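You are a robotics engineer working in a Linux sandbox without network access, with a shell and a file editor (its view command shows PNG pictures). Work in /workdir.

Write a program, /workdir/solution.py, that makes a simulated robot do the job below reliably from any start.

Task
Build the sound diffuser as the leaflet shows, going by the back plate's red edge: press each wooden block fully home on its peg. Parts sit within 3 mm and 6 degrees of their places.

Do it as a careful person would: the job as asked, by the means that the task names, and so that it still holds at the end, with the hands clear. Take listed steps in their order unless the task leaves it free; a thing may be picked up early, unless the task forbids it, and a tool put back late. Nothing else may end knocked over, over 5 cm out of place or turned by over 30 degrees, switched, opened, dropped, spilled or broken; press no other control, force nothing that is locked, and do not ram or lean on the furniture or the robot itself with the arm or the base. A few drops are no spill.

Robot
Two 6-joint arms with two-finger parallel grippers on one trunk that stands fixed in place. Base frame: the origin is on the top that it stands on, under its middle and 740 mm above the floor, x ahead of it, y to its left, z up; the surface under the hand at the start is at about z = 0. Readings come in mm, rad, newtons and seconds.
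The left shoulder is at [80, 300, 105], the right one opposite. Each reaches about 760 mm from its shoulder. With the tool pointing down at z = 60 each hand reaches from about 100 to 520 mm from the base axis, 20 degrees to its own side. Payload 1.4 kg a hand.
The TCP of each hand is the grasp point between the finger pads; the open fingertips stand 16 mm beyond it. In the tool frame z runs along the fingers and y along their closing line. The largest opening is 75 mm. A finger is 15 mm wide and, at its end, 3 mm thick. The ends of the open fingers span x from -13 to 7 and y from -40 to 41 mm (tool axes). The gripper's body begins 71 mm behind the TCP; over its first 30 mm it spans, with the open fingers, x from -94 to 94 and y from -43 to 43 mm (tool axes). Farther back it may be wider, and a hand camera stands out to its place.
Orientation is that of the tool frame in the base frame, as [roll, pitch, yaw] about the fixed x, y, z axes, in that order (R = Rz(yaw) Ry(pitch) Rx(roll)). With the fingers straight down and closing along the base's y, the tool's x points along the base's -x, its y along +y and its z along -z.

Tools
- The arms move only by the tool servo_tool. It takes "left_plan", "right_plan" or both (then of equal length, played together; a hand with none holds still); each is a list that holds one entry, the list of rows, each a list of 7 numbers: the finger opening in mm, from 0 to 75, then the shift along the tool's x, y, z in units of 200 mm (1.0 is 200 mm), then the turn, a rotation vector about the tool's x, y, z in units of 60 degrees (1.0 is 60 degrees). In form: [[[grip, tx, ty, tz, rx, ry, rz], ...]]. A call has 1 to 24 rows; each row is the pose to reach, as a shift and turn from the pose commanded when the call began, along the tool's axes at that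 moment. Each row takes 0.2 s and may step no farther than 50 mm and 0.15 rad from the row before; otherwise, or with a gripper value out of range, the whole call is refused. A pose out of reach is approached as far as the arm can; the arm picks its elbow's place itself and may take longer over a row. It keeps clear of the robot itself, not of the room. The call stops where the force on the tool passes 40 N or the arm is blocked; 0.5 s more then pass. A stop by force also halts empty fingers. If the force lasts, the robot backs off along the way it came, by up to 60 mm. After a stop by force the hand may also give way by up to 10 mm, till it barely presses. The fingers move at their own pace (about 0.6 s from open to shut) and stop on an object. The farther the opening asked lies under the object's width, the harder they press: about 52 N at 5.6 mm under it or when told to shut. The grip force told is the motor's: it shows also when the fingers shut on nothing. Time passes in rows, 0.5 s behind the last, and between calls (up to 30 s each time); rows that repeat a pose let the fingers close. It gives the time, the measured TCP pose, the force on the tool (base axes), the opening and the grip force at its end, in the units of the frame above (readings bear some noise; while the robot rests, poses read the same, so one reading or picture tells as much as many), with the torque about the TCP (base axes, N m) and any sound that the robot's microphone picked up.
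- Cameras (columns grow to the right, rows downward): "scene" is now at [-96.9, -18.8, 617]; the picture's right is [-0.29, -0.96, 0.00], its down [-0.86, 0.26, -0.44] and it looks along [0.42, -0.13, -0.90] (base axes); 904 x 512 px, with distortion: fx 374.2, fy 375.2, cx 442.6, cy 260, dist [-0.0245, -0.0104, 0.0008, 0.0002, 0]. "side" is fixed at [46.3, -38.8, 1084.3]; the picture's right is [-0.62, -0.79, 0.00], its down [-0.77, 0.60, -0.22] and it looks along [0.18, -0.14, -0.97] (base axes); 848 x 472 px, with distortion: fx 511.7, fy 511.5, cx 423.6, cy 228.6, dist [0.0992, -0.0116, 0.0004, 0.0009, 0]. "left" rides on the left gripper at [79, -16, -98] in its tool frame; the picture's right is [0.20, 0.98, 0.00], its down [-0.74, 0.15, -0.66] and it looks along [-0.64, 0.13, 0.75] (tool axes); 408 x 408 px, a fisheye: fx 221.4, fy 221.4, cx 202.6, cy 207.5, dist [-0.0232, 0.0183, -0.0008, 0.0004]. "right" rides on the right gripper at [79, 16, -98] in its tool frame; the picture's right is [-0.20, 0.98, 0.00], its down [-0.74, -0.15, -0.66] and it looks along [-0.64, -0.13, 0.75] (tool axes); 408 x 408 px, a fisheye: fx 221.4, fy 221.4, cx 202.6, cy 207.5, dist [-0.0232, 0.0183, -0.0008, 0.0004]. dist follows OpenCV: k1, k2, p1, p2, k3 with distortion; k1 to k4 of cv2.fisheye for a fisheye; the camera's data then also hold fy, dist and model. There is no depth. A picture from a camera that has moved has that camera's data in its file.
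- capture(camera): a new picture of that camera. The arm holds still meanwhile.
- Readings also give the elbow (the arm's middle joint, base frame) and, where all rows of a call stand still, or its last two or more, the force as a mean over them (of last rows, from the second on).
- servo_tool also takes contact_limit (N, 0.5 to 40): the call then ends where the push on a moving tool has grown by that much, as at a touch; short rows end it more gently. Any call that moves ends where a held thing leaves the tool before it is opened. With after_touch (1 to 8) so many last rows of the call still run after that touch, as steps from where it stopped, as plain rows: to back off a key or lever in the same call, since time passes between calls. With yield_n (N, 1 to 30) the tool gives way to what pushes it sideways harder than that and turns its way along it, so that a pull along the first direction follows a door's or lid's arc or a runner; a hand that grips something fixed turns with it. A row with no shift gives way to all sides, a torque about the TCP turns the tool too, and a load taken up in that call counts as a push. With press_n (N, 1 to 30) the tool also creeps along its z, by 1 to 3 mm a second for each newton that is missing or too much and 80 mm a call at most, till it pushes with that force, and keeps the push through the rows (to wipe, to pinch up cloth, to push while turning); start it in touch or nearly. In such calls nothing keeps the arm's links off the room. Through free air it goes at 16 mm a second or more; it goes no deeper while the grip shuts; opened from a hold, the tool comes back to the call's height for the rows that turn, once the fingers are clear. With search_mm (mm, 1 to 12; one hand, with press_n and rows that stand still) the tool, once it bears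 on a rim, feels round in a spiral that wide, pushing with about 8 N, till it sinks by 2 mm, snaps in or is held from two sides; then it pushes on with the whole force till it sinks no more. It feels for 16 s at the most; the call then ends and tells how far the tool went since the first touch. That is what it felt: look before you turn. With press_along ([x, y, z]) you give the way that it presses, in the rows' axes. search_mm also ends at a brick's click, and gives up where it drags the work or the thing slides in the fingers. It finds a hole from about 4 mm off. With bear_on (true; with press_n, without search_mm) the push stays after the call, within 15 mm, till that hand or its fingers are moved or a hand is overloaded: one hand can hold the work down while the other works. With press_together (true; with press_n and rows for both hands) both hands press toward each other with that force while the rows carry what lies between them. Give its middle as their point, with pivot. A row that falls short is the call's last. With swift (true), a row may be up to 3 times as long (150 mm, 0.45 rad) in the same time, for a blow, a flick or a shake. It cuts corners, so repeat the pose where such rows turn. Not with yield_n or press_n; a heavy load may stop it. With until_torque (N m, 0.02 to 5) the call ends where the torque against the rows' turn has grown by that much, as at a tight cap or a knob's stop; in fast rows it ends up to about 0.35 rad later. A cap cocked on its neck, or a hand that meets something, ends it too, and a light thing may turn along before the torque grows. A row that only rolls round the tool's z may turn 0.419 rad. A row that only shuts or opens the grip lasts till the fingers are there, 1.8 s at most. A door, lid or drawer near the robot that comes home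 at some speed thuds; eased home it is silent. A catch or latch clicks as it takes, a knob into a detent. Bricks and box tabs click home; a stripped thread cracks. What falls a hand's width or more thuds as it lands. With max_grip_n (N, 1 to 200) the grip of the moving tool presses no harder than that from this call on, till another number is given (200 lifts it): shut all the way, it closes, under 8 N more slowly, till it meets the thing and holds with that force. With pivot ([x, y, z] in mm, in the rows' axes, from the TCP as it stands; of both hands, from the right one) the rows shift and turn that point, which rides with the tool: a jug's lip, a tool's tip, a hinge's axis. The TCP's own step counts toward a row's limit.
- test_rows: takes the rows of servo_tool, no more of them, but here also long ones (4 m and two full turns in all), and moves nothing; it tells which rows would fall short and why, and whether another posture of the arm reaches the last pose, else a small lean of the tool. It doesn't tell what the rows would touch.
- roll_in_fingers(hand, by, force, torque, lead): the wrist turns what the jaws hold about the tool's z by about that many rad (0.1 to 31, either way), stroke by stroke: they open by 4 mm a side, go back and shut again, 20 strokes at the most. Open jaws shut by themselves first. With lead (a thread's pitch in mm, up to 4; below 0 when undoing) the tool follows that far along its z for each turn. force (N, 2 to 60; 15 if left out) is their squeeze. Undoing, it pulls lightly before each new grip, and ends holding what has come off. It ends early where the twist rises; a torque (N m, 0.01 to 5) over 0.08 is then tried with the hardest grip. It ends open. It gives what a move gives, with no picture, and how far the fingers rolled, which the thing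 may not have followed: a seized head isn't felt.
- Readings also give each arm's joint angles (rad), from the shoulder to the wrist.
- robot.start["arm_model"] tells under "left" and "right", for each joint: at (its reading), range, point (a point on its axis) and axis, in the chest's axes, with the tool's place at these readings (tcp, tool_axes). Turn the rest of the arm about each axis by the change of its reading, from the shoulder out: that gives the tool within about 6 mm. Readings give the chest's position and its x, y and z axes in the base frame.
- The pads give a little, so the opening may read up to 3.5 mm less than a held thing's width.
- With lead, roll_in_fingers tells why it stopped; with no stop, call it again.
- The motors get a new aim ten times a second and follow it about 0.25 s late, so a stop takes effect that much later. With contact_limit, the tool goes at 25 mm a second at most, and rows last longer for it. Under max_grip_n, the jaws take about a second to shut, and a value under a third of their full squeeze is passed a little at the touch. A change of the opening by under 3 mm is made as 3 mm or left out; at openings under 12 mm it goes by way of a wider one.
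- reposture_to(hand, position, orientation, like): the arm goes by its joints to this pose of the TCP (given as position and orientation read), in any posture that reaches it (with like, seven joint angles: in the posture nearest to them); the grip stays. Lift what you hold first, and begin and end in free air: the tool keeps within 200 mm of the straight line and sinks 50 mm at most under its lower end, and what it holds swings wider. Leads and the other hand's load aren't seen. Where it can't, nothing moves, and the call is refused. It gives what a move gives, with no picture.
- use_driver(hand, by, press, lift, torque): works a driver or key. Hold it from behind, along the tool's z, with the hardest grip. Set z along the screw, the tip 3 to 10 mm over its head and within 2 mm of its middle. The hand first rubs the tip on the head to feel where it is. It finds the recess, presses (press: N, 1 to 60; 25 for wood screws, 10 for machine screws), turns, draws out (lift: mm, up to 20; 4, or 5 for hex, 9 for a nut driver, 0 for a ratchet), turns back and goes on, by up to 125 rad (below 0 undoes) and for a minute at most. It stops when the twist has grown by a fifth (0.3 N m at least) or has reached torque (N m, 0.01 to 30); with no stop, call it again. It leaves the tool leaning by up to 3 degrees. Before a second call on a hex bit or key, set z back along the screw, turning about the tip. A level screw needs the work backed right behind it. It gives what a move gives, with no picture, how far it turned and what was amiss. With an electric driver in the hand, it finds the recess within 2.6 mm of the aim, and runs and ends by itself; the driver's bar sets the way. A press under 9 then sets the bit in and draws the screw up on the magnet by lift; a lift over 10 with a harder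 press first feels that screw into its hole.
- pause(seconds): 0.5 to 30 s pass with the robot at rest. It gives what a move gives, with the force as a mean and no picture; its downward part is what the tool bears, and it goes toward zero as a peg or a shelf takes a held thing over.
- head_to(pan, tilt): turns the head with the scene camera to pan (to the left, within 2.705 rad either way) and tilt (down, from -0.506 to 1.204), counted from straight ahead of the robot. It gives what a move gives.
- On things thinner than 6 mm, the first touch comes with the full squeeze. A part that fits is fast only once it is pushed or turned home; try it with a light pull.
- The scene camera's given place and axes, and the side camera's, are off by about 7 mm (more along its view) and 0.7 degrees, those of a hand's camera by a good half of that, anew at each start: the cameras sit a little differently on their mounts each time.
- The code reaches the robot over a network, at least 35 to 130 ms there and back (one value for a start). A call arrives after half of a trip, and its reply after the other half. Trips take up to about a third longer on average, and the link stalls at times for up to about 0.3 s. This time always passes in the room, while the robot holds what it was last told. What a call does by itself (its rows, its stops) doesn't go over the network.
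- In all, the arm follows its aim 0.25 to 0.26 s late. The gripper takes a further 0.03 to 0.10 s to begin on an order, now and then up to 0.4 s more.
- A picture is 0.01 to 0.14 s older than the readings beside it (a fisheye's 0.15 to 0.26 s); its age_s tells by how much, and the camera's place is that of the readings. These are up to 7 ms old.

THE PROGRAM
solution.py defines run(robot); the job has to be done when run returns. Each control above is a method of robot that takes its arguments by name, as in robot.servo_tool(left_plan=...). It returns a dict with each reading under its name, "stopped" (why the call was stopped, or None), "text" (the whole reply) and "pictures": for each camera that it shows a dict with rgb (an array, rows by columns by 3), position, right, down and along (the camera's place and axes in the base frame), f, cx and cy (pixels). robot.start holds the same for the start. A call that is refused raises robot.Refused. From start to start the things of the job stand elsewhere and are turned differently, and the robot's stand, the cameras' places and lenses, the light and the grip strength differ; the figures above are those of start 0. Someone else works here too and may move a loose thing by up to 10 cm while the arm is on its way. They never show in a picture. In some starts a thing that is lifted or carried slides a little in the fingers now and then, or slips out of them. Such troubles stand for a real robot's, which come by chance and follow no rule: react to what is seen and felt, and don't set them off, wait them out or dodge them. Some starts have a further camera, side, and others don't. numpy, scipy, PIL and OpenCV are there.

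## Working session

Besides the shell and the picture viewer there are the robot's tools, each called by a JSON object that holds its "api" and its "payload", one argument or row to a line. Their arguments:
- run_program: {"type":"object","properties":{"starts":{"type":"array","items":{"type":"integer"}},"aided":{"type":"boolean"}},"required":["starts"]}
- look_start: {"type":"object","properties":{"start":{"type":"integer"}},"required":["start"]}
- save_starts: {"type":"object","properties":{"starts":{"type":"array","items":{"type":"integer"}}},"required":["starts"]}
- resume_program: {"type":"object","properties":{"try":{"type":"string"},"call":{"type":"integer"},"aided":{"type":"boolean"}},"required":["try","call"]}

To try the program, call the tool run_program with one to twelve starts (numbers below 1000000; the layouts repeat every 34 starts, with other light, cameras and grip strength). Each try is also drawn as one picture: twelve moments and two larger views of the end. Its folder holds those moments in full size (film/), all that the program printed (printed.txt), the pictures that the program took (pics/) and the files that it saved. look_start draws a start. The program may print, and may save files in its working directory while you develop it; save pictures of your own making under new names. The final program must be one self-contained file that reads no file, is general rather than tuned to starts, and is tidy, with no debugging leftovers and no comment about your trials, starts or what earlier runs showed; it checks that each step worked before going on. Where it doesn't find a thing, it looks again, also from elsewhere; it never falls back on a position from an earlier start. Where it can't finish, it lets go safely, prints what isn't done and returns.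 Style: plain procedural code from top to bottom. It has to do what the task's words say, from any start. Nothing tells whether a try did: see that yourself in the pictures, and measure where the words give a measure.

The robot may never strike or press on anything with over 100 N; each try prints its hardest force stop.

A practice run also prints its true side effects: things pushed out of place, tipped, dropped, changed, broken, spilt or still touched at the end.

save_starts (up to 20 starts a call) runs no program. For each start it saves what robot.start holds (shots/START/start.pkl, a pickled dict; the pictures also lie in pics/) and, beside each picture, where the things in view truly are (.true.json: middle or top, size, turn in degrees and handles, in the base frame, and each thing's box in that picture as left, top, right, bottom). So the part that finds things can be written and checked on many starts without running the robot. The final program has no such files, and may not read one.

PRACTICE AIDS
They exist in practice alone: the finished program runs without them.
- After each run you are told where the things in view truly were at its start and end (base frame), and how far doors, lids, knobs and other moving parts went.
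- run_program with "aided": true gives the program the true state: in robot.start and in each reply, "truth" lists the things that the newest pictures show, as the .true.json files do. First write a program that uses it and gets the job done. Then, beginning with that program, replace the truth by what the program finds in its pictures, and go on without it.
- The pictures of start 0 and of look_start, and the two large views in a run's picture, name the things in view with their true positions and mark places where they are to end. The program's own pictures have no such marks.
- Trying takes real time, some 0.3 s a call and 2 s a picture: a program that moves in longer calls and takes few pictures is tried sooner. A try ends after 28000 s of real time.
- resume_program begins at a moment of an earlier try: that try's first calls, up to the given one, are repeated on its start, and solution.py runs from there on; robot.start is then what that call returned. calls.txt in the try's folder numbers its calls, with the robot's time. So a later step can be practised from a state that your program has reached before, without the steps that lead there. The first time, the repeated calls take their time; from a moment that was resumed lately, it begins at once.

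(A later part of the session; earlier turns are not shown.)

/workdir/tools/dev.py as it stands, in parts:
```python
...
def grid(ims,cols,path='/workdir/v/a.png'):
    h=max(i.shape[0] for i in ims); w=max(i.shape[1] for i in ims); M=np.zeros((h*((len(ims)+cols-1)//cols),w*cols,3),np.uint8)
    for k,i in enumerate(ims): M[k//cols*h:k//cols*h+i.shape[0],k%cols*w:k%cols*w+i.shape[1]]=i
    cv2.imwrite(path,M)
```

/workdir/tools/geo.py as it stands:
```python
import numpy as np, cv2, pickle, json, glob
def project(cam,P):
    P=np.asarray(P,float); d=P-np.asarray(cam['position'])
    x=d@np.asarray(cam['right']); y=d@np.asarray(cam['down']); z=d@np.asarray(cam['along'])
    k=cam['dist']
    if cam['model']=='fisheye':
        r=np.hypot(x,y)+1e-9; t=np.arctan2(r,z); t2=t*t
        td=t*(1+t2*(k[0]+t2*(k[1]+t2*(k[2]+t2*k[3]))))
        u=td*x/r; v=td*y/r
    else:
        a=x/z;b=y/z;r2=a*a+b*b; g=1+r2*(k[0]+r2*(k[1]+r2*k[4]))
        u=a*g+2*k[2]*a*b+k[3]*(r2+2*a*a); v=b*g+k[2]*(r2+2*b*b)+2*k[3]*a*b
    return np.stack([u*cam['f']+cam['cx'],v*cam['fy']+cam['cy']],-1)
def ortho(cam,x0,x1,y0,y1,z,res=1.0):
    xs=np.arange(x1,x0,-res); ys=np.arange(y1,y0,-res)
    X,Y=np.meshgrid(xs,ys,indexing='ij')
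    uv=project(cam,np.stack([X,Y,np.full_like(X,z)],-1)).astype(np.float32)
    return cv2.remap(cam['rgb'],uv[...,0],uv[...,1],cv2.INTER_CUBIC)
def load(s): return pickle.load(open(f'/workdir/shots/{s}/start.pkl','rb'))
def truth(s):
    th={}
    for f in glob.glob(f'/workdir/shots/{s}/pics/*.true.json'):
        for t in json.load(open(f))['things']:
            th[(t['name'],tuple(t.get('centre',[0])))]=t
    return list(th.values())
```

{"api": "run_program", "payload": {
  "starts": [1,3,11,22,25,5],
  "aided": true
}}

```text
start 1: the program ran to its end; ended at 792 s after 493 calls; force stops 2, the hardest at 52 N; side effects: none; picture: runs/012_start1/film.png
truly, at the start (base frame, mm): orange diffuser block middle [369.0, -395.0, 37.0], turned -99.0 degrees; brown diffuser block middle [282.0, 48.0, 33.0], turned 177.0 degrees; beige diffuser block middle [269.0, -329.0, 25.0], turned -88.0 degrees; teal diffuser block middle [180.0, 10.0, 33.0], turned 113.0 degrees; teal diffuser block middle [258.0, 131.0, 33.0], turned -27.0 degrees; beige diffuser block middle [197.0, -327.0, 25.0], turned -92.0 degrees; brown diffuser block middle [232.0, -423.0, 33.0], turned 147.0 degrees; orange diffuser block middle [179.0, 76.0, 37.0], turned 150.0 degrees; brown diffuser block middle [330.0, -486.0, 33.0], turned 2.0 degrees; orange diffuser block middle [193.0, -487.0, 37.0], turned -89.0 degrees; beige diffuser block middle [372.0, 19.0, 25.0], turned 62.0 degrees; beige diffuser block middle [425.0, -325.0, 25.0], turned 93.0 degrees; teal diffuser block middle [417.0, 142.0, 33.0], turned 58.0 degrees; brown diffuser block middle [195.0, 169.0, 62.0], turned -88.0 degrees; teal diffuser block middle [146.0, -407.0, 29.0], turned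 180.0 degrees; diffuser leaflet middle [577.0, -228.0, 133.0], turned -91.0 degrees
truly, at the end (base frame, mm): orange diffuser block middle [318.0, -183.0, 55.0], turned 0.0 degrees; brown diffuser block middle [282.0, 48.0, 33.0], turned 177.0 degrees; beige diffuser block middle [363.0, -93.0, 43.0], turned 1.0 degrees; teal diffuser block middle [180.0, 9.0, 33.0], turned 113.0 degrees; teal diffuser block middle [258.0, 131.0, 33.0], turned -26.0 degrees; beige diffuser block middle [228.0, -183.0, 43.0], turned 0.0 degrees; brown diffuser block middle [232.0, -423.0, 33.0], turned 146.0 degrees; orange diffuser block middle [199.0, -490.0, 37.0], turned 1.0 degrees; brown diffuser block middle [330.0, -486.0, 33.0], turned 2.0 degrees; orange diffuser block middle [357.0, -370.0, 37.0], turned 0.0 degrees; beige diffuser block middle [273.0, -138.0, 43.0], turned -179.0 degrees; beige diffuser block middle [318.0, -228.0, 43.0], turned -179.0 degrees; teal diffuser block middle [417.0, 142.0, 33.0], turned 57.0 degrees; brown diffuser block middle [195.0, 169.0, 62.0], turned -88.0 degrees; teal diffuser block middle [145.0, -407.0, 29.0], turned 180.0 degrees; orange t-shirt middle [306.0, -685.0, 36.0], its own corners (two of the hem, then the upper outer ends) [[310.0, -764.0, 5.0], [302.0, -692.0, 5.0], [404.0, -636.0, 5.0], [229.0, -740.0, 5.0]], the middle of its top edge [329.0, -601.0, 9.0], 20% lying open
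Not done: no block is home at (row, column) [(0, 1), (0, 2), (0, 3), (1, 0), (2, 0), (2, 2), (2, 3), (3, 0), (3, 1), (3, 3)]

start 3: the program ran to its end; ended at 984 s after 734 calls; force stops 0; side effects: none; picture: runs/012_start3/film.png
truly, at the start (base frame, mm): orange diffuser block middle [374.0, -426.0, 37.0], turned 28.0 degrees; brown diffuser block middle [265.0, -8.0, 33.0], turned 94.0 degrees; beige diffuser block middle [269.0, -329.0, 25.0], turned -88.0 degrees; teal diffuser block middle [197.0, 7.0, 50.0], turned -86.0 degrees; teal diffuser block middle [271.0, 88.0, 50.0], turned -92.0 degrees; beige diffuser block middle [150.0, -272.0, 21.0], turned 101.0 degrees; brown diffuser block middle [259.0, -404.0, 33.0], turned -104.0 degrees; orange diffuser block middle [195.0, 89.0, 37.0], turned -89.0 degrees; brown diffuser block middle [287.0, -482.0, 33.0], turned -4.0 degrees; orange diffuser block middle [193.0, -487.0, 37.0], turned -89.0 degrees; beige diffuser block middle [404.0, -9.0, 25.0], turned -2.0 degrees; beige diffuser block middle [390.0, -314.0, 25.0], turned -8.0 degrees; teal diffuser block middle [404.0, 56.0, 33.0], turned -106.0 degrees; brown diffuser block middle [188.0, 150.0, 33.0], turned -175.0 degrees; teal diffuser block middle [193.0, -409.0, 50.0], turned -91.0 degrees; diffuser leaflet middle [553.0, -226.0, 133.0], turned -88.0 degrees
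truly, at the end (base frame, mm): orange diffuser block middle [318.0, -183.0, 55.0], turned 90.0 degrees; brown diffuser block middle [318.0, -93.0, 80.0], turned 0.0 degrees; beige diffuser block middle [363.0, -93.0, 43.0], turned -178.0 degrees; teal diffuser block middle [363.0, -138.0, 68.0], turned -179.0 degrees; teal diffuser block middle [273.0, -93.0, 68.0], turned -179.0 degrees; beige diffuser block middle [228.0, -183.0, 43.0], turned 90.0 degrees; brown diffuser block middle [273.0, -183.0, 80.0], turned -179.0 degrees; orange diffuser block middle [228.0, -93.0, 55.0], turned -2.0 degrees; brown diffuser block middle [228.0, -138.0, 80.0], turned 91.0 degrees; orange diffuser block middle [273.0, -228.0, 55.0], turned -89.0 degrees; beige diffuser block middle [273.0, -138.0, 43.0], turned -89.0 degrees; beige diffuser block middle [318.0, -228.0, 43.0], turned -90.0 degrees; teal diffuser block middle [228.0, -228.0, 68.0], turned 0.0 degrees; brown diffuser block middle [363.0, -183.0, 80.0], turned 2.0 degrees; teal diffuser block middle [363.0, -228.0, 68.0], turned -2.0 degrees; orange t-shirt middle [306.0, -685.0, 36.0], its own corners (two of the hem, then the upper outer ends) [[310.0, -764.0, 5.0], [302.0, -692.0, 5.0], [404.0, -636.0, 5.0], [229.0, -740.0, 5.0]], the middle of its top edge [329.0, -601.0, 9.0], 20% lying open

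start 11: the program ran to its end; ended at 1033 s after 680 calls; force stops 0; side effects: none; picture: runs/012_start11/film.png
truly, at the start (base frame, mm): orange diffuser block middle [370.0, -307.0, 37.0], turned 132.0 degrees; brown diffuser block middle [269.0, 108.0, 62.0], turned -87.0 degrees; beige diffuser block middle [269.0, -229.0, 25.0], turned -88.0 degrees; teal diffuser block middle [171.0, 74.0, 33.0], turned -180.0 degrees; teal diffuser block middle [240.0, 197.0, 33.0], turned -12.0 degrees; beige diffuser block middle [154.0, -240.0, 23.0], turned 49.0 degrees; brown diffuser block middle [256.0, -298.0, 33.0], turned 150.0 degrees; orange diffuser block middle [161.0, 171.0, 37.0], turned 179.0 degrees; brown diffuser block middle [262.0, -380.0, 33.0], turned -62.0 degrees; orange diffuser block middle [193.0, -387.0, 37.0], turned -89.0 degrees; beige diffuser block middle [428.0, 88.0, 25.0], turned 163.0 degrees; beige diffuser block middle [345.0, -208.0, 25.0], turned 178.0 degrees; teal diffuser block middle [385.0, 172.0, 33.0], turned 169.0 degrees; brown diffuser block middle [178.0, 257.0, 33.0], turned 109.0 degrees; teal diffuser block middle [150.0, -320.0, 31.0], turned -180.0 degrees; diffuser back plate middle [306.0, -60.0, 27.0], turned -90.0 degrees
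truly, at the end (base frame, mm): orange diffuser block middle [318.0, -82.0, 55.0], turned -89.0 degrees; brown diffuser block middle [270.0, 108.0, 62.0], turned -87.0 degrees; beige diffuser block middle [318.0, -127.0, 43.0], turned -179.0 degrees; teal diffuser block middle [273.0, 8.0, 68.0], turned 178.0 degrees; teal diffuser block middle [363.0, -127.0, 68.0], turned 179.0 degrees; beige diffuser block middle [273.0, -37.0, 43.0], turned 0.0 degrees; brown diffuser block middle [256.0, -301.0, 33.0], turned -179.0 degrees; orange diffuser block middle [273.0, -127.0, 55.0], turned 91.0 degrees; brown diffuser block middle [262.0, -380.0, 33.0], turned -59.0 degrees; orange diffuser block middle [228.0, 8.0, 55.0], turned 0.0 degrees; beige diffuser block middle [228.0, -82.0, 43.0], turned -179.0 degrees; beige diffuser block middle [363.0, 8.0, 43.0], turned 88.0 degrees; teal diffuser block middle [363.0, -37.0, 68.0], turned -1.0 degrees; brown diffuser block middle [177.0, 257.0, 33.0], turned 131.0 degrees; teal diffuser block middle [149.0, -320.0, 30.0], turned -180.0 degrees; orange t-shirt middle [306.0, -585.0, 36.0], its own corners (two of the hem, then the upper outer ends) [[310.0, -664.0, 5.0], [302.0, -592.0, 5.0], [404.0, -536.0, 5.0], [229.0, -640.0, 5.0]], the middle of its top edge [329.0, -501.0, 9.0], 20% lying open
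Not done: no block is home at (row, column) [(0, 2), (1, 0), (2, 2), (3, 1), (3, 3)]

start 22: the program ran to its end; ended at 1113 s after 851 calls; force stops 0; side effects: none; picture: runs/012_start22/film.png
truly, at the start (base frame, mm): orange diffuser block middle [386.0, -415.0, 37.0], turned 23.0 degrees; brown diffuser block middle [269.0, 58.0, 62.0], turned -87.0 degrees; beige diffuser block middle [264.0, -296.0, 25.0], turned -170.0 degrees; teal diffuser block middle [197.0, 57.0, 50.0], turned -86.0 degrees; teal diffuser block middle [312.0, 151.0, 33.0], turned -107.0 degrees; beige diffuser block middle [165.0, -261.0, 25.0], turned -164.0 degrees; brown diffuser block middle [308.0, -363.0, 33.0], turned 73.0 degrees; orange diffuser block middle [195.0, 139.0, 37.0], turned -89.0 degrees; brown diffuser block middle [271.0, -439.0, 62.0], turned -89.0 degrees; orange diffuser block middle [193.0, -437.0, 37.0], turned -89.0 degrees; beige diffuser block middle [361.0, 44.0, 25.0], turned -128.0 degrees; beige diffuser block middle [422.0, -262.0, 25.0], turned 139.0 degrees; teal diffuser block middle [378.0, 132.0, 33.0], turned 36.0 degrees; brown diffuser block middle [195.0, 219.0, 62.0], turned -88.0 degrees; teal diffuser block middle [186.0, -371.0, 33.0], turned -117.0 degrees; diffuser back plate middle [306.0, -110.0, 27.0], turned -90.0 degrees
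truly, at the end (base frame, mm): orange diffuser block middle [318.0, -133.0, 55.0], turned -179.0 degrees; brown diffuser block middle [318.0, -43.0, 80.0], turned 180.0 degrees; beige diffuser block middle [318.0, -178.0, 43.0], turned 180.0 degrees; teal diffuser block middle [363.0, -88.0, 68.0], turned -90.0 degrees; teal diffuser block middle [363.0, -178.0, 68.0], turned 89.0 degrees; beige diffuser block middle [228.0, -133.0, 43.0], turned 90.0 degrees; brown diffuser block middle [228.0, -88.0, 80.0], turned -89.0 degrees; orange diffuser block middle [273.0, -178.0, 55.0], turned -180.0 degrees; brown diffuser block middle [273.0, -133.0, 80.0], turned -90.0 degrees; orange diffuser block middle [228.0, -43.0, 55.0], turned 90.0 degrees; beige diffuser block middle [273.0, -88.0, 43.0], turned -90.0 degrees; beige diffuser block middle [363.0, -43.0, 43.0], turned -179.0 degrees; teal diffuser block middle [273.0, -43.0, 68.0], turned -92.0 degrees; brown diffuser block middle [363.0, -133.0, 80.0], turned -90.0 degrees; teal diffuser block middle [228.0, -178.0, 68.0], turned 90.0 degrees; orange t-shirt middle [306.0, -635.0, 36.0], its own corners (two of the hem, then the upper outer ends) [[310.0, -714.0, 5.0], [302.0, -642.0, 5.0], [404.0, -586.0, 5.0], [229.0, -690.0, 5.0]], the middle of its top edge [329.0, -551.0, 9.0], 20% lying open

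start 25: the program ran to its end; ended at 468 s after 302 calls; force stops 0; side effects: none; picture: runs/012_start25/film.png
truly, at the start (base frame, mm): orange diffuser block middle [371.0, -439.0, 37.0], turned 72.0 degrees; brown diffuser block middle [249.0, -6.0, 33.0], turned -76.0 degrees; beige diffuser block middle [274.0, -304.0, 25.0], turned 11.0 degrees; teal diffuser block middle [119.0, -99.0, 21.0], turned 170.0 degrees; teal diffuser block middle [271.0, 88.0, 50.0], turned -92.0 degrees; beige diffuser block middle [180.0, -323.0, 25.0], turned 99.0 degrees; brown diffuser block middle [270.0, -407.0, 62.0], turned -94.0 degrees; orange diffuser block middle [195.0, 89.0, 37.0], turned -89.0 degrees; brown diffuser block middle [271.0, -489.0, 62.0], turned -89.0 degrees; orange diffuser block middle [123.0, -491.0, 21.0], turned 24.0 degrees; beige diffuser block middle [371.0, -1.0, 25.0], turned 127.0 degrees; beige diffuser block middle [366.0, -328.0, 25.0], turned -127.0 degrees; teal diffuser block middle [376.0, 73.0, 33.0], turned 119.0 degrees; brown diffuser block middle [190.0, 154.0, 33.0], turned -104.0 degrees; teal diffuser block middle [193.0, -409.0, 50.0], turned -91.0 degrees; orange t-shirt middle [306.0, -685.0, 36.0], its own corners (two of the hem, then the upper outer ends) [[310.0, -764.0, 5.0], [302.0, -692.0, 5.0], [404.0, -636.0, 5.0], [229.0, -740.0, 5.0]], the middle of its top edge [329.0, -601.0, 9.0], 20% lying open
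truly, at the end (base frame, mm): orange diffuser block middle [318.0, -182.0, 55.0], turned -89.0 degrees; brown diffuser block middle [249.0, -6.0, 33.0], turned -75.0 degrees; beige diffuser block middle [318.0, -227.0, 43.0], turned 91.0 degrees; teal diffuser block middle [119.0, -99.0, 21.0], turned 170.0 degrees; teal diffuser block middle [271.0, 88.0, 50.0], turned -92.0 degrees; beige diffuser block middle [228.0, -182.0, 43.0], turned -179.0 degrees; brown diffuser block middle [270.0, -408.0, 62.0], turned -94.0 degrees; orange diffuser block middle [273.0, -227.0, 55.0], turned -179.0 degrees; brown diffuser block middle [271.0, -489.0, 62.0], turned -89.0 degrees; orange diffuser block middle [123.0, -491.0, 21.0], turned 24.0 degrees; beige diffuser block middle [273.0, -137.0, 43.0], turned 90.0 degrees; beige diffuser block middle [363.0, -92.0, 43.0], turned -91.0 degrees; teal diffuser block middle [376.0, 73.0, 33.0], turned 118.0 degrees; brown diffuser block middle [192.0, 156.0, 33.0], turned -99.0 degrees; teal diffuser block middle [193.0, -409.0, 50.0], turned -91.0 degrees; orange t-shirt middle [306.0, -685.0, 36.0], its own corners (two of the hem, then the upper outer ends) [[310.0, -764.0, 5.0], [302.0, -692.0, 5.0], [404.0, -636.0, 5.0], [229.0, -740.0, 5.0]], the middle of its top edge [329.0, -601.0, 9.0], 20% lying open
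Not done: no block is home at (row, column) [(0, 1), (0, 2), (0, 3), (1, 0), (2, 0), (2, 2), (3, 0), (3, 1), (3, 3)]

start 5: the program ran to its end; ended at 1177 s after 895 calls; force stops 1, the hardest at 42 N; side effects: none; picture: runs/012_start5/film.png
truly, at the start (base frame, mm): orange diffuser block middle [396.0, -442.0, 37.0], turned 14.0 degrees; brown diffuser block middle [269.0, 8.0, 62.0], turned -87.0 degrees; beige diffuser block middle [269.0, -329.0, 25.0], turned -88.0 degrees; teal diffuser block middle [197.0, 7.0, 50.0], turned -86.0 degrees; teal diffuser block middle [279.0, 139.0, 33.0], turned 163.0 degrees; beige diffuser block middle [167.0, -303.0, 25.0], turned 72.0 degrees; brown diffuser block middle [270.0, -407.0, 62.0], turned -94.0 degrees; orange diffuser block middle [194.0, 74.0, 37.0], turned 1.0 degrees; brown diffuser block middle [278.0, -469.0, 33.0], turned -179.0 degrees; orange diffuser block middle [193.0, -487.0, 37.0], turned -89.0 degrees; beige diffuser block middle [345.0, 9.0, 25.0], turned -91.0 degrees; beige diffuser block middle [421.0, -328.0, 25.0], turned -54.0 degrees; teal diffuser block middle [418.0, 85.0, 33.0], turned -56.0 degrees; brown diffuser block middle [195.0, 169.0, 62.0], turned -88.0 degrees; teal diffuser block middle [193.0, -409.0, 50.0], turned -91.0 degrees; orange t-shirt middle [306.0, -685.0, 36.0], its own corners (two of the hem, then the upper outer ends) [[310.0, -764.0, 5.0], [302.0, -692.0, 5.0], [404.0, -636.0, 5.0], [229.0, -740.0, 5.0]], the middle of its top edge [329.0, -601.0, 9.0], 20% lying open
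truly, at the end (base frame, mm): orange diffuser block middle [277.0, -225.0, 59.0], turned 93.0 degrees; brown diffuser block middle [364.0, -177.0, 88.0], turned -178.0 degrees; beige diffuser block middle [323.0, -223.0, 49.0], turned 3.0 degrees; teal diffuser block middle [363.0, -132.0, 76.0], turned -87.0 degrees; teal diffuser block middle [232.0, -227.0, 69.0], turned 2.0 degrees; beige diffuser block middle [274.0, -135.0, 47.0], turned 93.0 degrees; brown diffuser block middle [227.0, -137.0, 82.0], turned -177.0 degrees; orange diffuser block middle [320.0, -178.0, 61.0], turned 3.0 degrees; brown diffuser block middle [274.0, -180.0, 84.0], turned -177.0 degrees; orange diffuser block middle [227.0, -92.0, 58.0], turned 3.0 degrees; beige diffuser block middle [231.0, -182.0, 45.0], turned 3.0 degrees; beige diffuser block middle [362.0, -86.0, 51.0], turned -88.0 degrees; teal diffuser block middle [271.0, -90.0, 72.0], turned 3.0 degrees; brown diffuser block middle [315.0, -88.0, 87.0], turned -177.0 degrees; teal diffuser block middle [366.0, -221.0, 76.0], turned -88.0 degrees; orange t-shirt middle [306.0, -685.0, 36.0], its own corners (two of the hem, then the upper outer ends) [[310.0, -764.0, 5.0], [302.0, -692.0, 5.0], [404.0, -636.0, 5.0], [229.0, -740.0, 5.0]], the middle of its top edge [329.0, -601.0, 9.0], 20% lying open
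```

```bash
cd /workdir && cat > tools/tr.sh <<'E'
#!/bin/bash
# tr.sh run [from to [all]]
f=$(ls -d /workdir/runs/$1*)/trace.txt
if [ -z "$4" ]; then
awk -F'[][ ]' -v a=${2:-0} -v b=${3:-99999} '$2>=a && $2<=b' $f | grep -v "glide\|mount\|None snap\|bear_down True\|pick_up True\|put_down True\|press_home True\|line_up .* True\|travel . True\|let_go\|found" | grep -v " look . miss" | sed -E 's/ t[0-9]+ r[0-9]+//; s/array//g; s/ +/ /g; s/\. / /g; s/\.\]/]/g' | cut -c1-170
else
awk -F'[][ ]' -v a=$2 -v b=$3 '$2>=a && $2<=b' $f | sed -E 's/ t[0-9]+ r[0-9]+//; s/array//g; s/ +/ /g; s/\. / /g; s/\.\]/]/g; s/ sd \[[^]]*\]//' | cut -c1-170
fi
E
chmod +x tools/tr.sh; tools/tr.sh 012_start1/ ; ls runs
```

```text
1 1.3 s head_to
2 1.4 s capture
3 2.8 s servo_tool
4 6.2 s servo_tool
5 7.2 s servo_tool
6 9.4 s servo_tool
7 9.6 s capture
8 16.6 s servo_tool
9 16.8 s capture
10 24.0 s servo_tool
11 28.3 s servo_tool
12 28.4 s capture
13 37.4 s servo_tool
14 42.9 s servo_tool
15 44.3 s servo_tool
16 44.4 s capture
17 53.8 s servo_tool
18 55.2 s servo_tool
19 55.3 s test_rows
20 55.4 s capture
21 57.3 s servo_tool
22 57.5 s capture
23 59.3 s servo_tool
24 61.0 s servo_tool
25 62.2 s servo_tool
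26 62.3 s capture
27 65.0 s servo_tool
28 65.1 s test_rows
29 65.2 s capture
30 66.9 s servo_tool
31 67.1 s capture
32 68.2 s servo_tool
33 69.2 s servo_tool
34 69.3 s capture
35 72.0 s servo_tool
36 72.1 s test_rows
37 72.2 s capture
38 74.5 s servo_tool
39 74.6 s capture
40 76.3 s servo_tool
41 78.4 s servo_tool
42 79.6 s servo_tool
43 80.4 s servo_tool
44 81.5 s servo_tool
45 82.5 s servo_tool
46 85.5 s servo_tool
47 85.6 s capture
48 92.2 s servo_tool
49 92.3 s capture
50 99.3 s servo_tool
51 104.4 s servo_tool
52 104.5 s capture
53 110.8 s servo_tool
54 110.9 s capture
55 118.5 s servo_tool
56 118.7 s test_rows
57 118.8 s capture
58 120.7 s servo_tool
59 120.8 s capture
60 122.5 s servo_tool
61 123.5 s servo_tool
62 125.0 s servo_tool
63 125.2 s capture
64 127.9 s servo_tool
65 128.0 s test_rows
66 128.1 s capture
67 129.8 s servo_tool
68 129.9 s capture
69 131.2 s servo_tool
70 131.4 s capture
71 132.3 s servo_tool
72 133.3 s servo_tool
73 133.4 s capture
74 136.1 s servo_tool
75 136.2 s test_rows
76 136.3 s capture
77 138.6 s servo_tool
78 138.8 s capture
79 140.5 s servo_tool
80 142.3 s servo_tool
81 143.6 s servo_tool
82 144.4 s servo_tool
83 145.4 s servo_tool
84 146.2 s servo_tool
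85 149.9 s servo_tool
86 150.0 s capture
87 157.5 s servo_tool
88 159.5 s servo_tool
89 159.6 s capture
90 168.2 s servo_tool
91 170.0 s servo_tool
92 175.4 s servo_tool
93 176.4 s servo_tool
94 176.6 s capture
95 183.3 s servo_tool
96 183.4 s capture
97 193.5 s servo_tool
98 193.6 s test_rows
99 193.7 s capture
100 195.5 s servo_tool
101 195.6 s capture
102 197.3 s servo_tool
103 198.8 s servo_tool
104 200.1 s servo_tool
105 200.2 s capture
106 204.1 s servo_tool
107 204.2 s test_rows
108 204.3 s capture
109 206.2 s servo_tool
110 206.3 s capture
111 207.6 s servo_tool
112 207.7 s capture
113 209.8 s servo_tool
114 211.5 s servo_tool
115 212.7 s servo_tool
116 213.9 s servo_tool
117 215.9 s servo_tool
118 220.2 s servo_tool
119 220.3 s test_rows
120 220.5 s capture
121 222.2 s servo_tool
122 222.3 s capture
123 224.1 s servo_tool
124 225.6 s servo_tool
125 227.0 s servo_tool
126 227.1 s capture
127 231.4 s servo_tool
128 231.5 s test_rows
129 231.6 s capture
130 233.5 s servo_tool
131 233.6 s capture
132 235.8 s servo_tool
133 237.4 s servo_tool
134 238.6 s servo_tool
135 239.4 s servo_tool
136 241.5 s servo_tool
137 244.4 s servo_tool
138 244.5 s test_rows
139 244.6 s capture
140 246.2 s servo_tool
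141 246.3 s capture
142 247.8 s servo_tool
143 249.3 s servo_tool
144 250.6 s servo_tool
145 250.7 s capture
146 253.3 s servo_tool
147 253.5 s test_rows
148 253.6 s capture
149 255.5 s servo_tool
150 255.6 s capture
151 256.9 s servo_tool
152 257.0 s capture
153 257.9 s servo_tool
154 259.1 s servo_tool
155 259.2 s capture
156 261.9 s servo_tool
157 262.0 s test_rows
158 262.1 s capture
159 264.4 s servo_tool
160 264.5 s capture
161 266.2 s servo_tool
162 267.3 s servo_tool
163 268.7 s servo_tool
164 269.5 s servo_tool
165 270.5 s servo_tool
166 271.4 s reposture_to
167 275.6 s servo_tool
168 275.7 s capture
169 282.3 s servo_tool
170 282.4 s capture
171 289.4 s servo_tool
172 294.0 s servo_tool
173 294.1 s capture
174 302.5 s servo_tool
175 303.9 s servo_tool
176 304.1 s capture
177 310.4 s servo_tool
178 310.5 s test_rows
179 310.6 s capture
180 312.1 s servo_tool
181 312.2 s capture
182 313.9 s servo_tool
183 315.4 s servo_tool
184 316.9 s servo_tool
185 317.0 s capture
186 320.4 s servo_tool
187 320.6 s test_rows
188 320.7 s capture
189 322.6 s servo_tool
190 322.7 s capture
191 324.8 s servo_tool
192 326.4 s servo_tool
193 327.6 s servo_tool
194 329.1 s servo_tool
195 331.1 s servo_tool
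196 335.3 s servo_tool
197 335.5 s test_rows
198 335.6 s capture
199 337.1 s servo_tool
200 337.2 s capture
201 338.9 s servo_tool
202 340.4 s servo_tool
203 341.6 s servo_tool
204 341.7 s capture
205 346.0 s servo_tool
206 346.1 s test_rows
207 346.2 s capture
208 347.9 s servo_tool
209 348.1 s capture
210 349.6 s servo_tool
211 349.7 s capture
212 351.0 s servo_tool
213 351.1 s capture
214 353.2 s servo_tool
215 354.8 s servo_tool
216 355.8 s servo_tool
217 357.7 s servo_tool
218 359.7 s servo_tool
219 362.6 s servo_tool
220 362.7 s test_rows
221 362.8 s capture
222 364.5 s servo_tool
223 364.6 s capture
224 366.3 s servo_tool
225 367.8 s servo_tool
226 368.8 s servo_tool
227 368.9 s capture
228 373.9 s servo_tool
229 374.1 s test_rows
230 374.2 s capture
231 375.9 s servo_tool
232 376.0 s capture
233 377.3 s servo_tool
234 377.4 s capture
235 378.9 s servo_tool
236 379.1 s capture
237 380.4 s servo_tool
238 380.5 s capture
239 381.8 s servo_tool
240 381.9 s capture
241 383.2 s servo_tool
242 383.3 s capture
243 384.6 s servo_tool
244 384.8 s capture
245 386.1 s servo_tool
246 386.2 s capture
247 387.5 s servo_tool
248 389.5 s servo_tool
249 391.1 s servo_tool
250 392.7 s servo_tool
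251 393.8 s servo_tool
252 395.1 s servo_tool
253 396.9 s servo_tool
254 399.2 s servo_tool
255 404.6 s servo_tool
256 406.5 s servo_tool
257 406.6 s test_rows
258 406.7 s capture
259 408.4 s servo_tool
260 408.5 s capture
261 410.2 s servo_tool
262 411.7 s servo_tool
263 412.9 s servo_tool
264 413.1 s capture
265 416.7 s servo_tool
266 416.9 s test_rows
267 417.0 s capture
268 418.7 s servo_tool
269 418.8 s capture
270 420.5 s servo_tool
271 420.6 s capture
272 421.5 s servo_tool
273 422.6 s servo_tool
274 422.7 s capture
275 425.4 s servo_tool
276 425.5 s test_rows
277 425.6 s capture
278 427.3 s servo_tool
279 427.4 s capture
280 429.1 s servo_tool
281 430.1 s servo_tool
282 431.4 s servo_tool
283 432.2 s servo_tool
284 433.2 s servo_tool
285 434.0 s reposture_to
286 437.1 s servo_tool
287 437.2 s capture
288 443.6 s servo_tool
289 443.8 s capture
290 450.2 s servo_tool
291 454.6 s servo_tool
292 454.7 s capture
293 459.8 s servo_tool
294 459.9 s capture
295 465.7 s servo_tool
296 465.9 s test_rows
297 466.0 s capture
298 467.7 s servo_tool
299 467.8 s capture
300 469.5 s servo_tool
301 471.0 s servo_tool
302 472.0 s servo_tool
303 472.1 s capture
304 474.8 s servo_tool
305 474.9 s test_rows
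306 475.0 s capture
307 476.8 s servo_tool
308 476.9 s capture
309 478.6 s servo_tool
310 478.7 s capture
311 480.0 s servo_tool
312 480.1 s capture
313 481.1 s servo_tool
314 482.1 s servo_tool
315 482.2 s capture
316 484.9 s servo_tool
317 485.0 s test_rows
318 485.1 s capture
319 486.9 s servo_tool
320 487.0 s capture
321 488.7 s servo_tool
322 490.6 s servo_tool
323 491.8 s servo_tool
324 492.6 s servo_tool
325 493.6 s servo_tool
326 494.5 s servo_tool
327 497.9 s servo_tool
328 498.0 s capture
329 504.4 s servo_tool
330 504.6 s capture
331 511.2 s servo_tool
332 516.0 s servo_tool
333 516.1 s capture
334 524.3 s servo_tool
335 529.7 s servo_tool
336 531.1 s servo_tool
337 531.2 s capture
338 539.7 s servo_tool
339 540.9 s servo_tool
340 541.0 s test_rows
341 541.1 s capture
342 542.8 s servo_tool
343 542.9 s capture
344 544.6 s servo_tool
345 546.2 s servo_tool
346 547.2 s servo_tool
347 547.3 s capture
348 550.0 s servo_tool
349 550.1 s test_rows
350 550.2 s capture
351 551.3 s servo_tool
352 551.4 s capture
353 554.1 s servo_tool
354 554.2 s test_rows
355 554.3 s capture
356 556.0 s servo_tool
357 556.2 s capture
358 557.9 s servo_tool
359 559.7 s servo_tool
360 560.9 s servo_tool
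361 561.7 s servo_tool
362 562.8 s servo_tool
363 563.6 s reposture_to
364 567.0 s servo_tool
365 567.1 s capture
366 573.2 s servo_tool
367 573.3 s capture
368 579.3 s servo_tool
369 583.2 s servo_tool
370 583.3 s capture
371 589.6 s servo_tool
372 589.8 s capture
373 596.4 s servo_tool
374 596.5 s test_rows
375 596.7 s capture
376 598.2 s servo_tool
377 598.3 s capture
378 600.0 s servo_tool
379 602.0 s servo_tool
380 603.4 s servo_tool
381 603.5 s capture
382 606.8 s servo_tool
383 606.9 s test_rows
384 607.0 s capture
385 609.0 s servo_tool
386 609.1 s capture
387 610.8 s servo_tool
388 610.9 s capture
389 612.4 s servo_tool
390 612.5 s capture
391 613.5 s servo_tool
392 614.7 s servo_tool
393 614.8 s capture
394 619.1 s servo_tool
395 619.2 s test_rows
396 619.3 s capture
397 621.6 s servo_tool
398 621.8 s capture
399 623.5 s servo_tool
400 624.5 s servo_tool
401 625.7 s servo_tool
402 626.5 s servo_tool
403 627.6 s servo_tool
404 629.2 s servo_tool
405 629.3 s capture
406 636.5 s servo_tool
407 636.6 s capture
408 644.0 s servo_tool
409 648.5 s servo_tool
410 648.6 s capture
411 655.0 s servo_tool
412 655.1 s capture
413 661.4 s servo_tool
414 661.5 s test_rows
415 661.6 s capture
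416 663.3 s servo_tool
417 663.5 s capture
418 665.2 s servo_tool
419 666.7 s servo_tool
420 667.7 s servo_tool
421 667.8 s capture
422 670.5 s servo_tool
423 670.6 s test_rows
424 670.8 s capture
425 671.9 s servo_tool
426 672.0 s capture
427 674.7 s servo_tool
428 674.8 s test_rows
429 674.9 s capture
430 676.6 s servo_tool
431 676.8 s capture
432 678.5 s servo_tool
433 680.3 s servo_tool
434 681.5 s servo_tool
435 682.4 s servo_tool
436 683.4 s servo_tool
437 686.8 s servo_tool
438 686.9 s capture
439 693.3 s servo_tool
440 693.4 s capture
441 700.0 s servo_tool
442 705.5 s servo_tool
443 706.5 s servo_tool
444 706.6 s capture
445 714.1 s servo_tool
446 714.2 s capture
447 722.2 s servo_tool
448 722.3 s test_rows
449 722.4 s capture
450 724.1 s servo_tool
451 724.2 s capture
452 725.9 s servo_tool
453 727.5 s servo_tool
454 728.9 s servo_tool
455 729.0 s capture
456 733.1 s servo_tool
457 733.2 s test_rows
458 733.3 s capture
459 735.0 s servo_tool
460 735.1 s capture
461 736.4 s servo_tool
462 736.5 s capture
463 737.5 s servo_tool
464 738.5 s servo_tool
465 738.6 s capture
466 742.9 s servo_tool
467 743.0 s test_rows
468 743.1 s capture
469 745.2 s servo_tool
470 745.3 s capture
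471 746.6 s servo_tool
472 746.8 s capture
473 748.6 s servo_tool
474 748.7 s test_rows
475 748.9 s capture
476 751.1 s servo_tool
477 751.3 s capture
478 753.0 s servo_tool
479 754.0 s servo_tool
480 755.2 s servo_tool
481 756.0 s servo_tool
482 757.0 s servo_tool
483 757.9 s reposture_to
484 759.5 s servo_tool
485 759.6 s capture
486 766.4 s servo_tool
487 766.5 s capture
488 773.2 s servo_tool
489 777.5 s servo_tool
490 777.6 s capture
491 784.0 s servo_tool
492 784.1 s capture
493 792.4 s servo_tool
002_start1
004_start0
005_start0
006_start0
007_start0
008_start0
009_start1
009_start11
010_start0
011_start0
012_start1
012_start11
012_start22
012_start25
012_start3
012_start5awk: cmd. line:1: warning: command line argument `/workdir/runs/012_start1/film' is a directory: skipped
grep: (standard input): binary file matches
awk: cmd. line:1: warning: command line argument `/workdir/runs/012_start1/pics' is a directory: skipped
awk: cmd. line:1: fatal: cannot open file `/workdir/runs/012_start1/trace.txt/trace.txt' for reading: Not a directory
```

```bash
cd /workdir && sed -i 's#f=$(ls -d /workdir/runs/$1\*)/trace.txt#f=/workdir/runs/$1/trace.txt#' tools/tr.sh && tools/tr.sh 012_start1 | head -24; echo ...; tools/tr.sh 012_start1 17 45 all
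```

```text
[16] survey 4
[16] PLAN (0, 0) beige [ 436 -327 25] z [-0 -0 1] sock 2.7 right cost 0.7 lean 10 -> (0, 0) lean 10
[31] line_up 14.5 False [ -0.6 0.2 -26.9 180 0.1 1 ]
[32] press_home False
[54] survey 4
[54] PLAN (0, 0) beige [ 350 -322 25] z [-0 0 1] sock 2.1 right cost 0.6 lean 10 -> (0, 0) lean 10
[70] line_up 14.5 False [ -0.4 0.3 -23.7 -0.5 178.1 0.4]
[71] press_home False
[96] survey 4
[96] PLAN (0, 0) beige [ 280 -330 25] z [-0 0 1] sock 4.0 right cost 0.7 lean 10 -> (0, 0) lean 10
[117] PLAN (1, 3) beige [ 350 -322 25] z [-0 -0 1] sock 5.7 right cost 0.4 lean 9 -> (1, 3) lean 10
[136] PLAN (2, 1) beige [383 17 24] z [-0 -0 1] sock 2.0 right cost 0.5 lean 10 -> (2, 1) lean 10
[152] line_up 14.5 False [ -1.4 -0.1 -21.2 0.4 179.6 -0.1]
[153] press_home False
[176] survey 4
[176] PLAN (2, 1) beige [ 358 -323 25] z [-0 -0 1] sock 1.7 right cost 0.4 lean 10 -> (2, 1) lean 10
[195] PLAN (3, 2) beige [ 208 -329 24] z [ 0 -0 1] sock 3.1 right cost 0.8 lean 1 -> (3, 2) lean 0
[218] PLAN (1, 2) orange [ 380 -398 37] z [-0 -0 1] sock 4.6 right cost 0.2 lean 11 -> (1, 2) lean 10
[250] ! servo_tool ['play', 'bear_down', 'press_home', 'carry_out', 'build'] stopped in row 3 (right hand): the force on the tool passed its limit at 44 N (the readings a
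[251] ! servo_tool ['play', 'bear_down', 'press_home', 'carry_out', 'build'] stopped in row 4 (right hand): the force on the tool passed its limit at 52 N (the readings a
[254] PLAN (2, 3) orange [ 203 -488 38] z [0 0 1] sock 2.2 right cost 0.2 lean 20 -> (2, 3) lean 20
[271] line_up 32.0 False [ 0.3 -1.4 -48.4 -0 179 0.1]
[272] press_home False
[294] survey 4
...
[18] travel r True [ 434 -327 104] off [-0.6 0.5 -1.8 0.4 0.1 -0.4]
[20] look r miss [ 9.6 1.2 5.1 -0.3 -1.7 -0.3] sup 0.82/1 
[21] glide True off [ 1 -1 1.7 -0.2 -0.5 -0.1] push [ 0.4 1.1 0.6 -0.5 -0.6 0.4] F [ 0 -2 2]
[22] look r miss [ 0.1 -1.2 -0.2 0.1 -0 -0.1] sup 0.83/1 
[23] glide True off [-0.1 0.4 -1 -0.3 0.1 -0.3] push [ 0.3 1 0.5 -0.4 -0.3 0.2] F [-1 -1 2]
[25] glide True off [ 7.4 -0.3 -2.9 -0.2 -1.5 -0 ] push [ 0.2 -0.9 -1.1 2.4 -0.2 0.3] F [-0 -1 -1]
[26] mount [-1.2 0.4 -0.2] [-3 -0.1 0.7 0.1 0.1 -0.2]
[26] pick_up True
[27] travel r True [373 -95 100] off [-4.8 -1 -0.3 -0.8 1 0.5]
[29] look r miss [-0 -2.4 -0.1 -0.1 0.2 0.5] sup 0.79/1 held [ 0.5 0.3 11.6] 0.88
[30] glide True off [ 0.4 0.3 2.1 -0.1 -0 0 ] push [ 0 -0.9 1.1 -1 -0.6 0.5] F [4 3 1]
[31] look r miss [ 1.1 0.2 0.3 -0 -0.2 -0 ] sup 0.82/1 held [ 0.7 0.4 11.3] 0.91
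[31] line_up 14.5 False [ -0.6 0.2 -26.9 180 0.1 1 ]
[32] glide True off [ 1.6 0 -2 -0 -0.1 -0.1] push [ 0.2 -1.1 -0.9 0.8 -0.6 0.5] F [ 0 0 -2]
[32] press_home False
[33] glide True off [ 4.1 3 -0.9 0.6 -1.1 -0.2] push [ 0.1 0.9 -1.1 2 -0.4 0.3] F [-3 -3 -2]
[35] travel r True [ 349 -321 118] off [ 0 -0.5 -2.3 -0.1 0.2 -0.2]
[37] look r miss [-0.6 1 1.7 0.6 -0.2 -0.2] sup 0.86/1 held [ 0.1 0.6 12.5] 0.84
[38] glide True off [-0.9 -1.8 -0.4 -0.2 0.3 -0.3] push [ 0.4 0.7 0.7 -0.8 -0.4 0.5] F [0 0 1]
[39] look r miss [ 0.6 -0.7 0.1 0.3 -0 -0.1] sup 0.87/1 held [ 0.2 0.5 13.7] 0.85
[40] glide True off [-1.7 0.8 0.8 -0.4 -0.3 0.3] push [-0.5 1.5 0.4 -0.7 1 -0.6] F [-3 1 5]
[42] glide True off [ 7.7 -1.4 -1.5 0.3 -1.8 -0.2] push [-0.3 -0.9 -1.1 2.3 0.6 -0.5] F [ 0 0 -3]
[42] put_down True
[44] glide True off [ 6.1 -0.6 -3 -0.1 -1.5 0.3] push [-0.3 1.2 -1.6 2.3 0.5 -0.2] F [-4 1 -3]
[44] let_go None
[45] glide True off [ 0.6 -0.3 -0.5 0 -0 -0.1] push [-0.3 1.1 -1.6 1.7 0.5 -0.3] F [-4 1 -3]
```

```bash
cd /workdir && cat >> tools/dev.py <<'E'
def getlog(run):
    L=pickle.load(open(f'/workdir/runs/{run}/log.pkl','rb'))
    files=sorted(glob.glob(f'/workdir/runs/{run}/pics/*.png'))
    return L,files
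E
ls runs/012_start1/pics | head -12; ls runs/012_start1/pics | wc -l; python3 - <<'P'
import sys; sys.path.insert(0,'tools')
from dev import *
L,files=getlog('012_start1')
n=[(i,e['call'],list(e['pictures'])) for i,e in enumerate(L) if e.get('pictures')]
print(len(n),n[:8],len(files))
print(L[31].keys())
P
```

```text
000_left.json
000_left.png
000_right.json
000_right.png
000_scene.json
000_scene.png
000_side.json
000_side.png
002_scene.json
002_scene.png
008_scene.json
008_scene.png
322
158 [(0, 'start', ['scene', 'right', 'left', 'side']), (2, 'capture', ['scene']), (7, 'capture', ['scene']), (9, 'capture', ['left']), (12, 'capture', ['right']), (16, 'capture', ['right']), (20, 'capture', ['right']), (22, 'capture', ['right'])] 161
dict_keys(['stopped', 'text', 'taken', 'truth', 'pictures', 'call', 'kw', 'job', 'real', 'stack'])
```

```bash
cd /workdir && python3 - <<'P'
p='tools/dev.py'; s=open(p).read()
i=s.index('def getlog')
s=s[:i]+'''def getlog(run):
    L=pickle.load(open(f'/workdir/runs/{run}/log.pkl','rb'))
    files=sorted((f for f in glob.glob(f'/workdir/runs/{run}/pics/*.png') if int(os.path.basename(f).split('_')[0])>0),key=lambda f:int(os.path.basename(f).split('_')[0]))
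    caps=[e for e in L if e['call']=='capture']
    for e,f in zip(caps,files): e['file']=f
    return L
def pic(e):
    p=dict(e['pictures'][e['kw']['camera']]); p['rgb']=cv2.imread(e['file'])[...,::-1]; return p
class Fake:
    """replays one capture"""
    Refused=Exception
    def __init__(s,e): s.e=e
    def capture(s,camera): return {'pictures':{camera:pic(s.e)}}
def replay(e):
    import copy
    job=copy.deepcopy(e['job']); job['robot']=Fake(e); return job,job['arms'].get(e['kw']['camera'])
def show(L,idx,cols=3,k=1.0):
    ims=[]
    for i in idx:
        im=cv2.resize(cv2.imread(L[i]['file']),None,fx=k,fy=k,interpolation=cv2.INTER_CUBIC); cv2.putText(im,str(i),(5,20),0,0.7,(0,255,255),2); ims.append(im)
    grid(ims,cols)
'''
open(p,'w').write(s)
P
python3 - <<'P'
import sys; sys.path.insert(0,'tools')
from dev import *
L=getlog('012_start1')
show(L,[26,29,31,70,152,271])
for i in (26,29,31,37,39): print(L[i]['job']['arms']['right']['held']['socket'])
P
```

```text
4.854200317679151
2.974583699522718
0.724583699522718
3.775416300477282
2.5754162527935662
```

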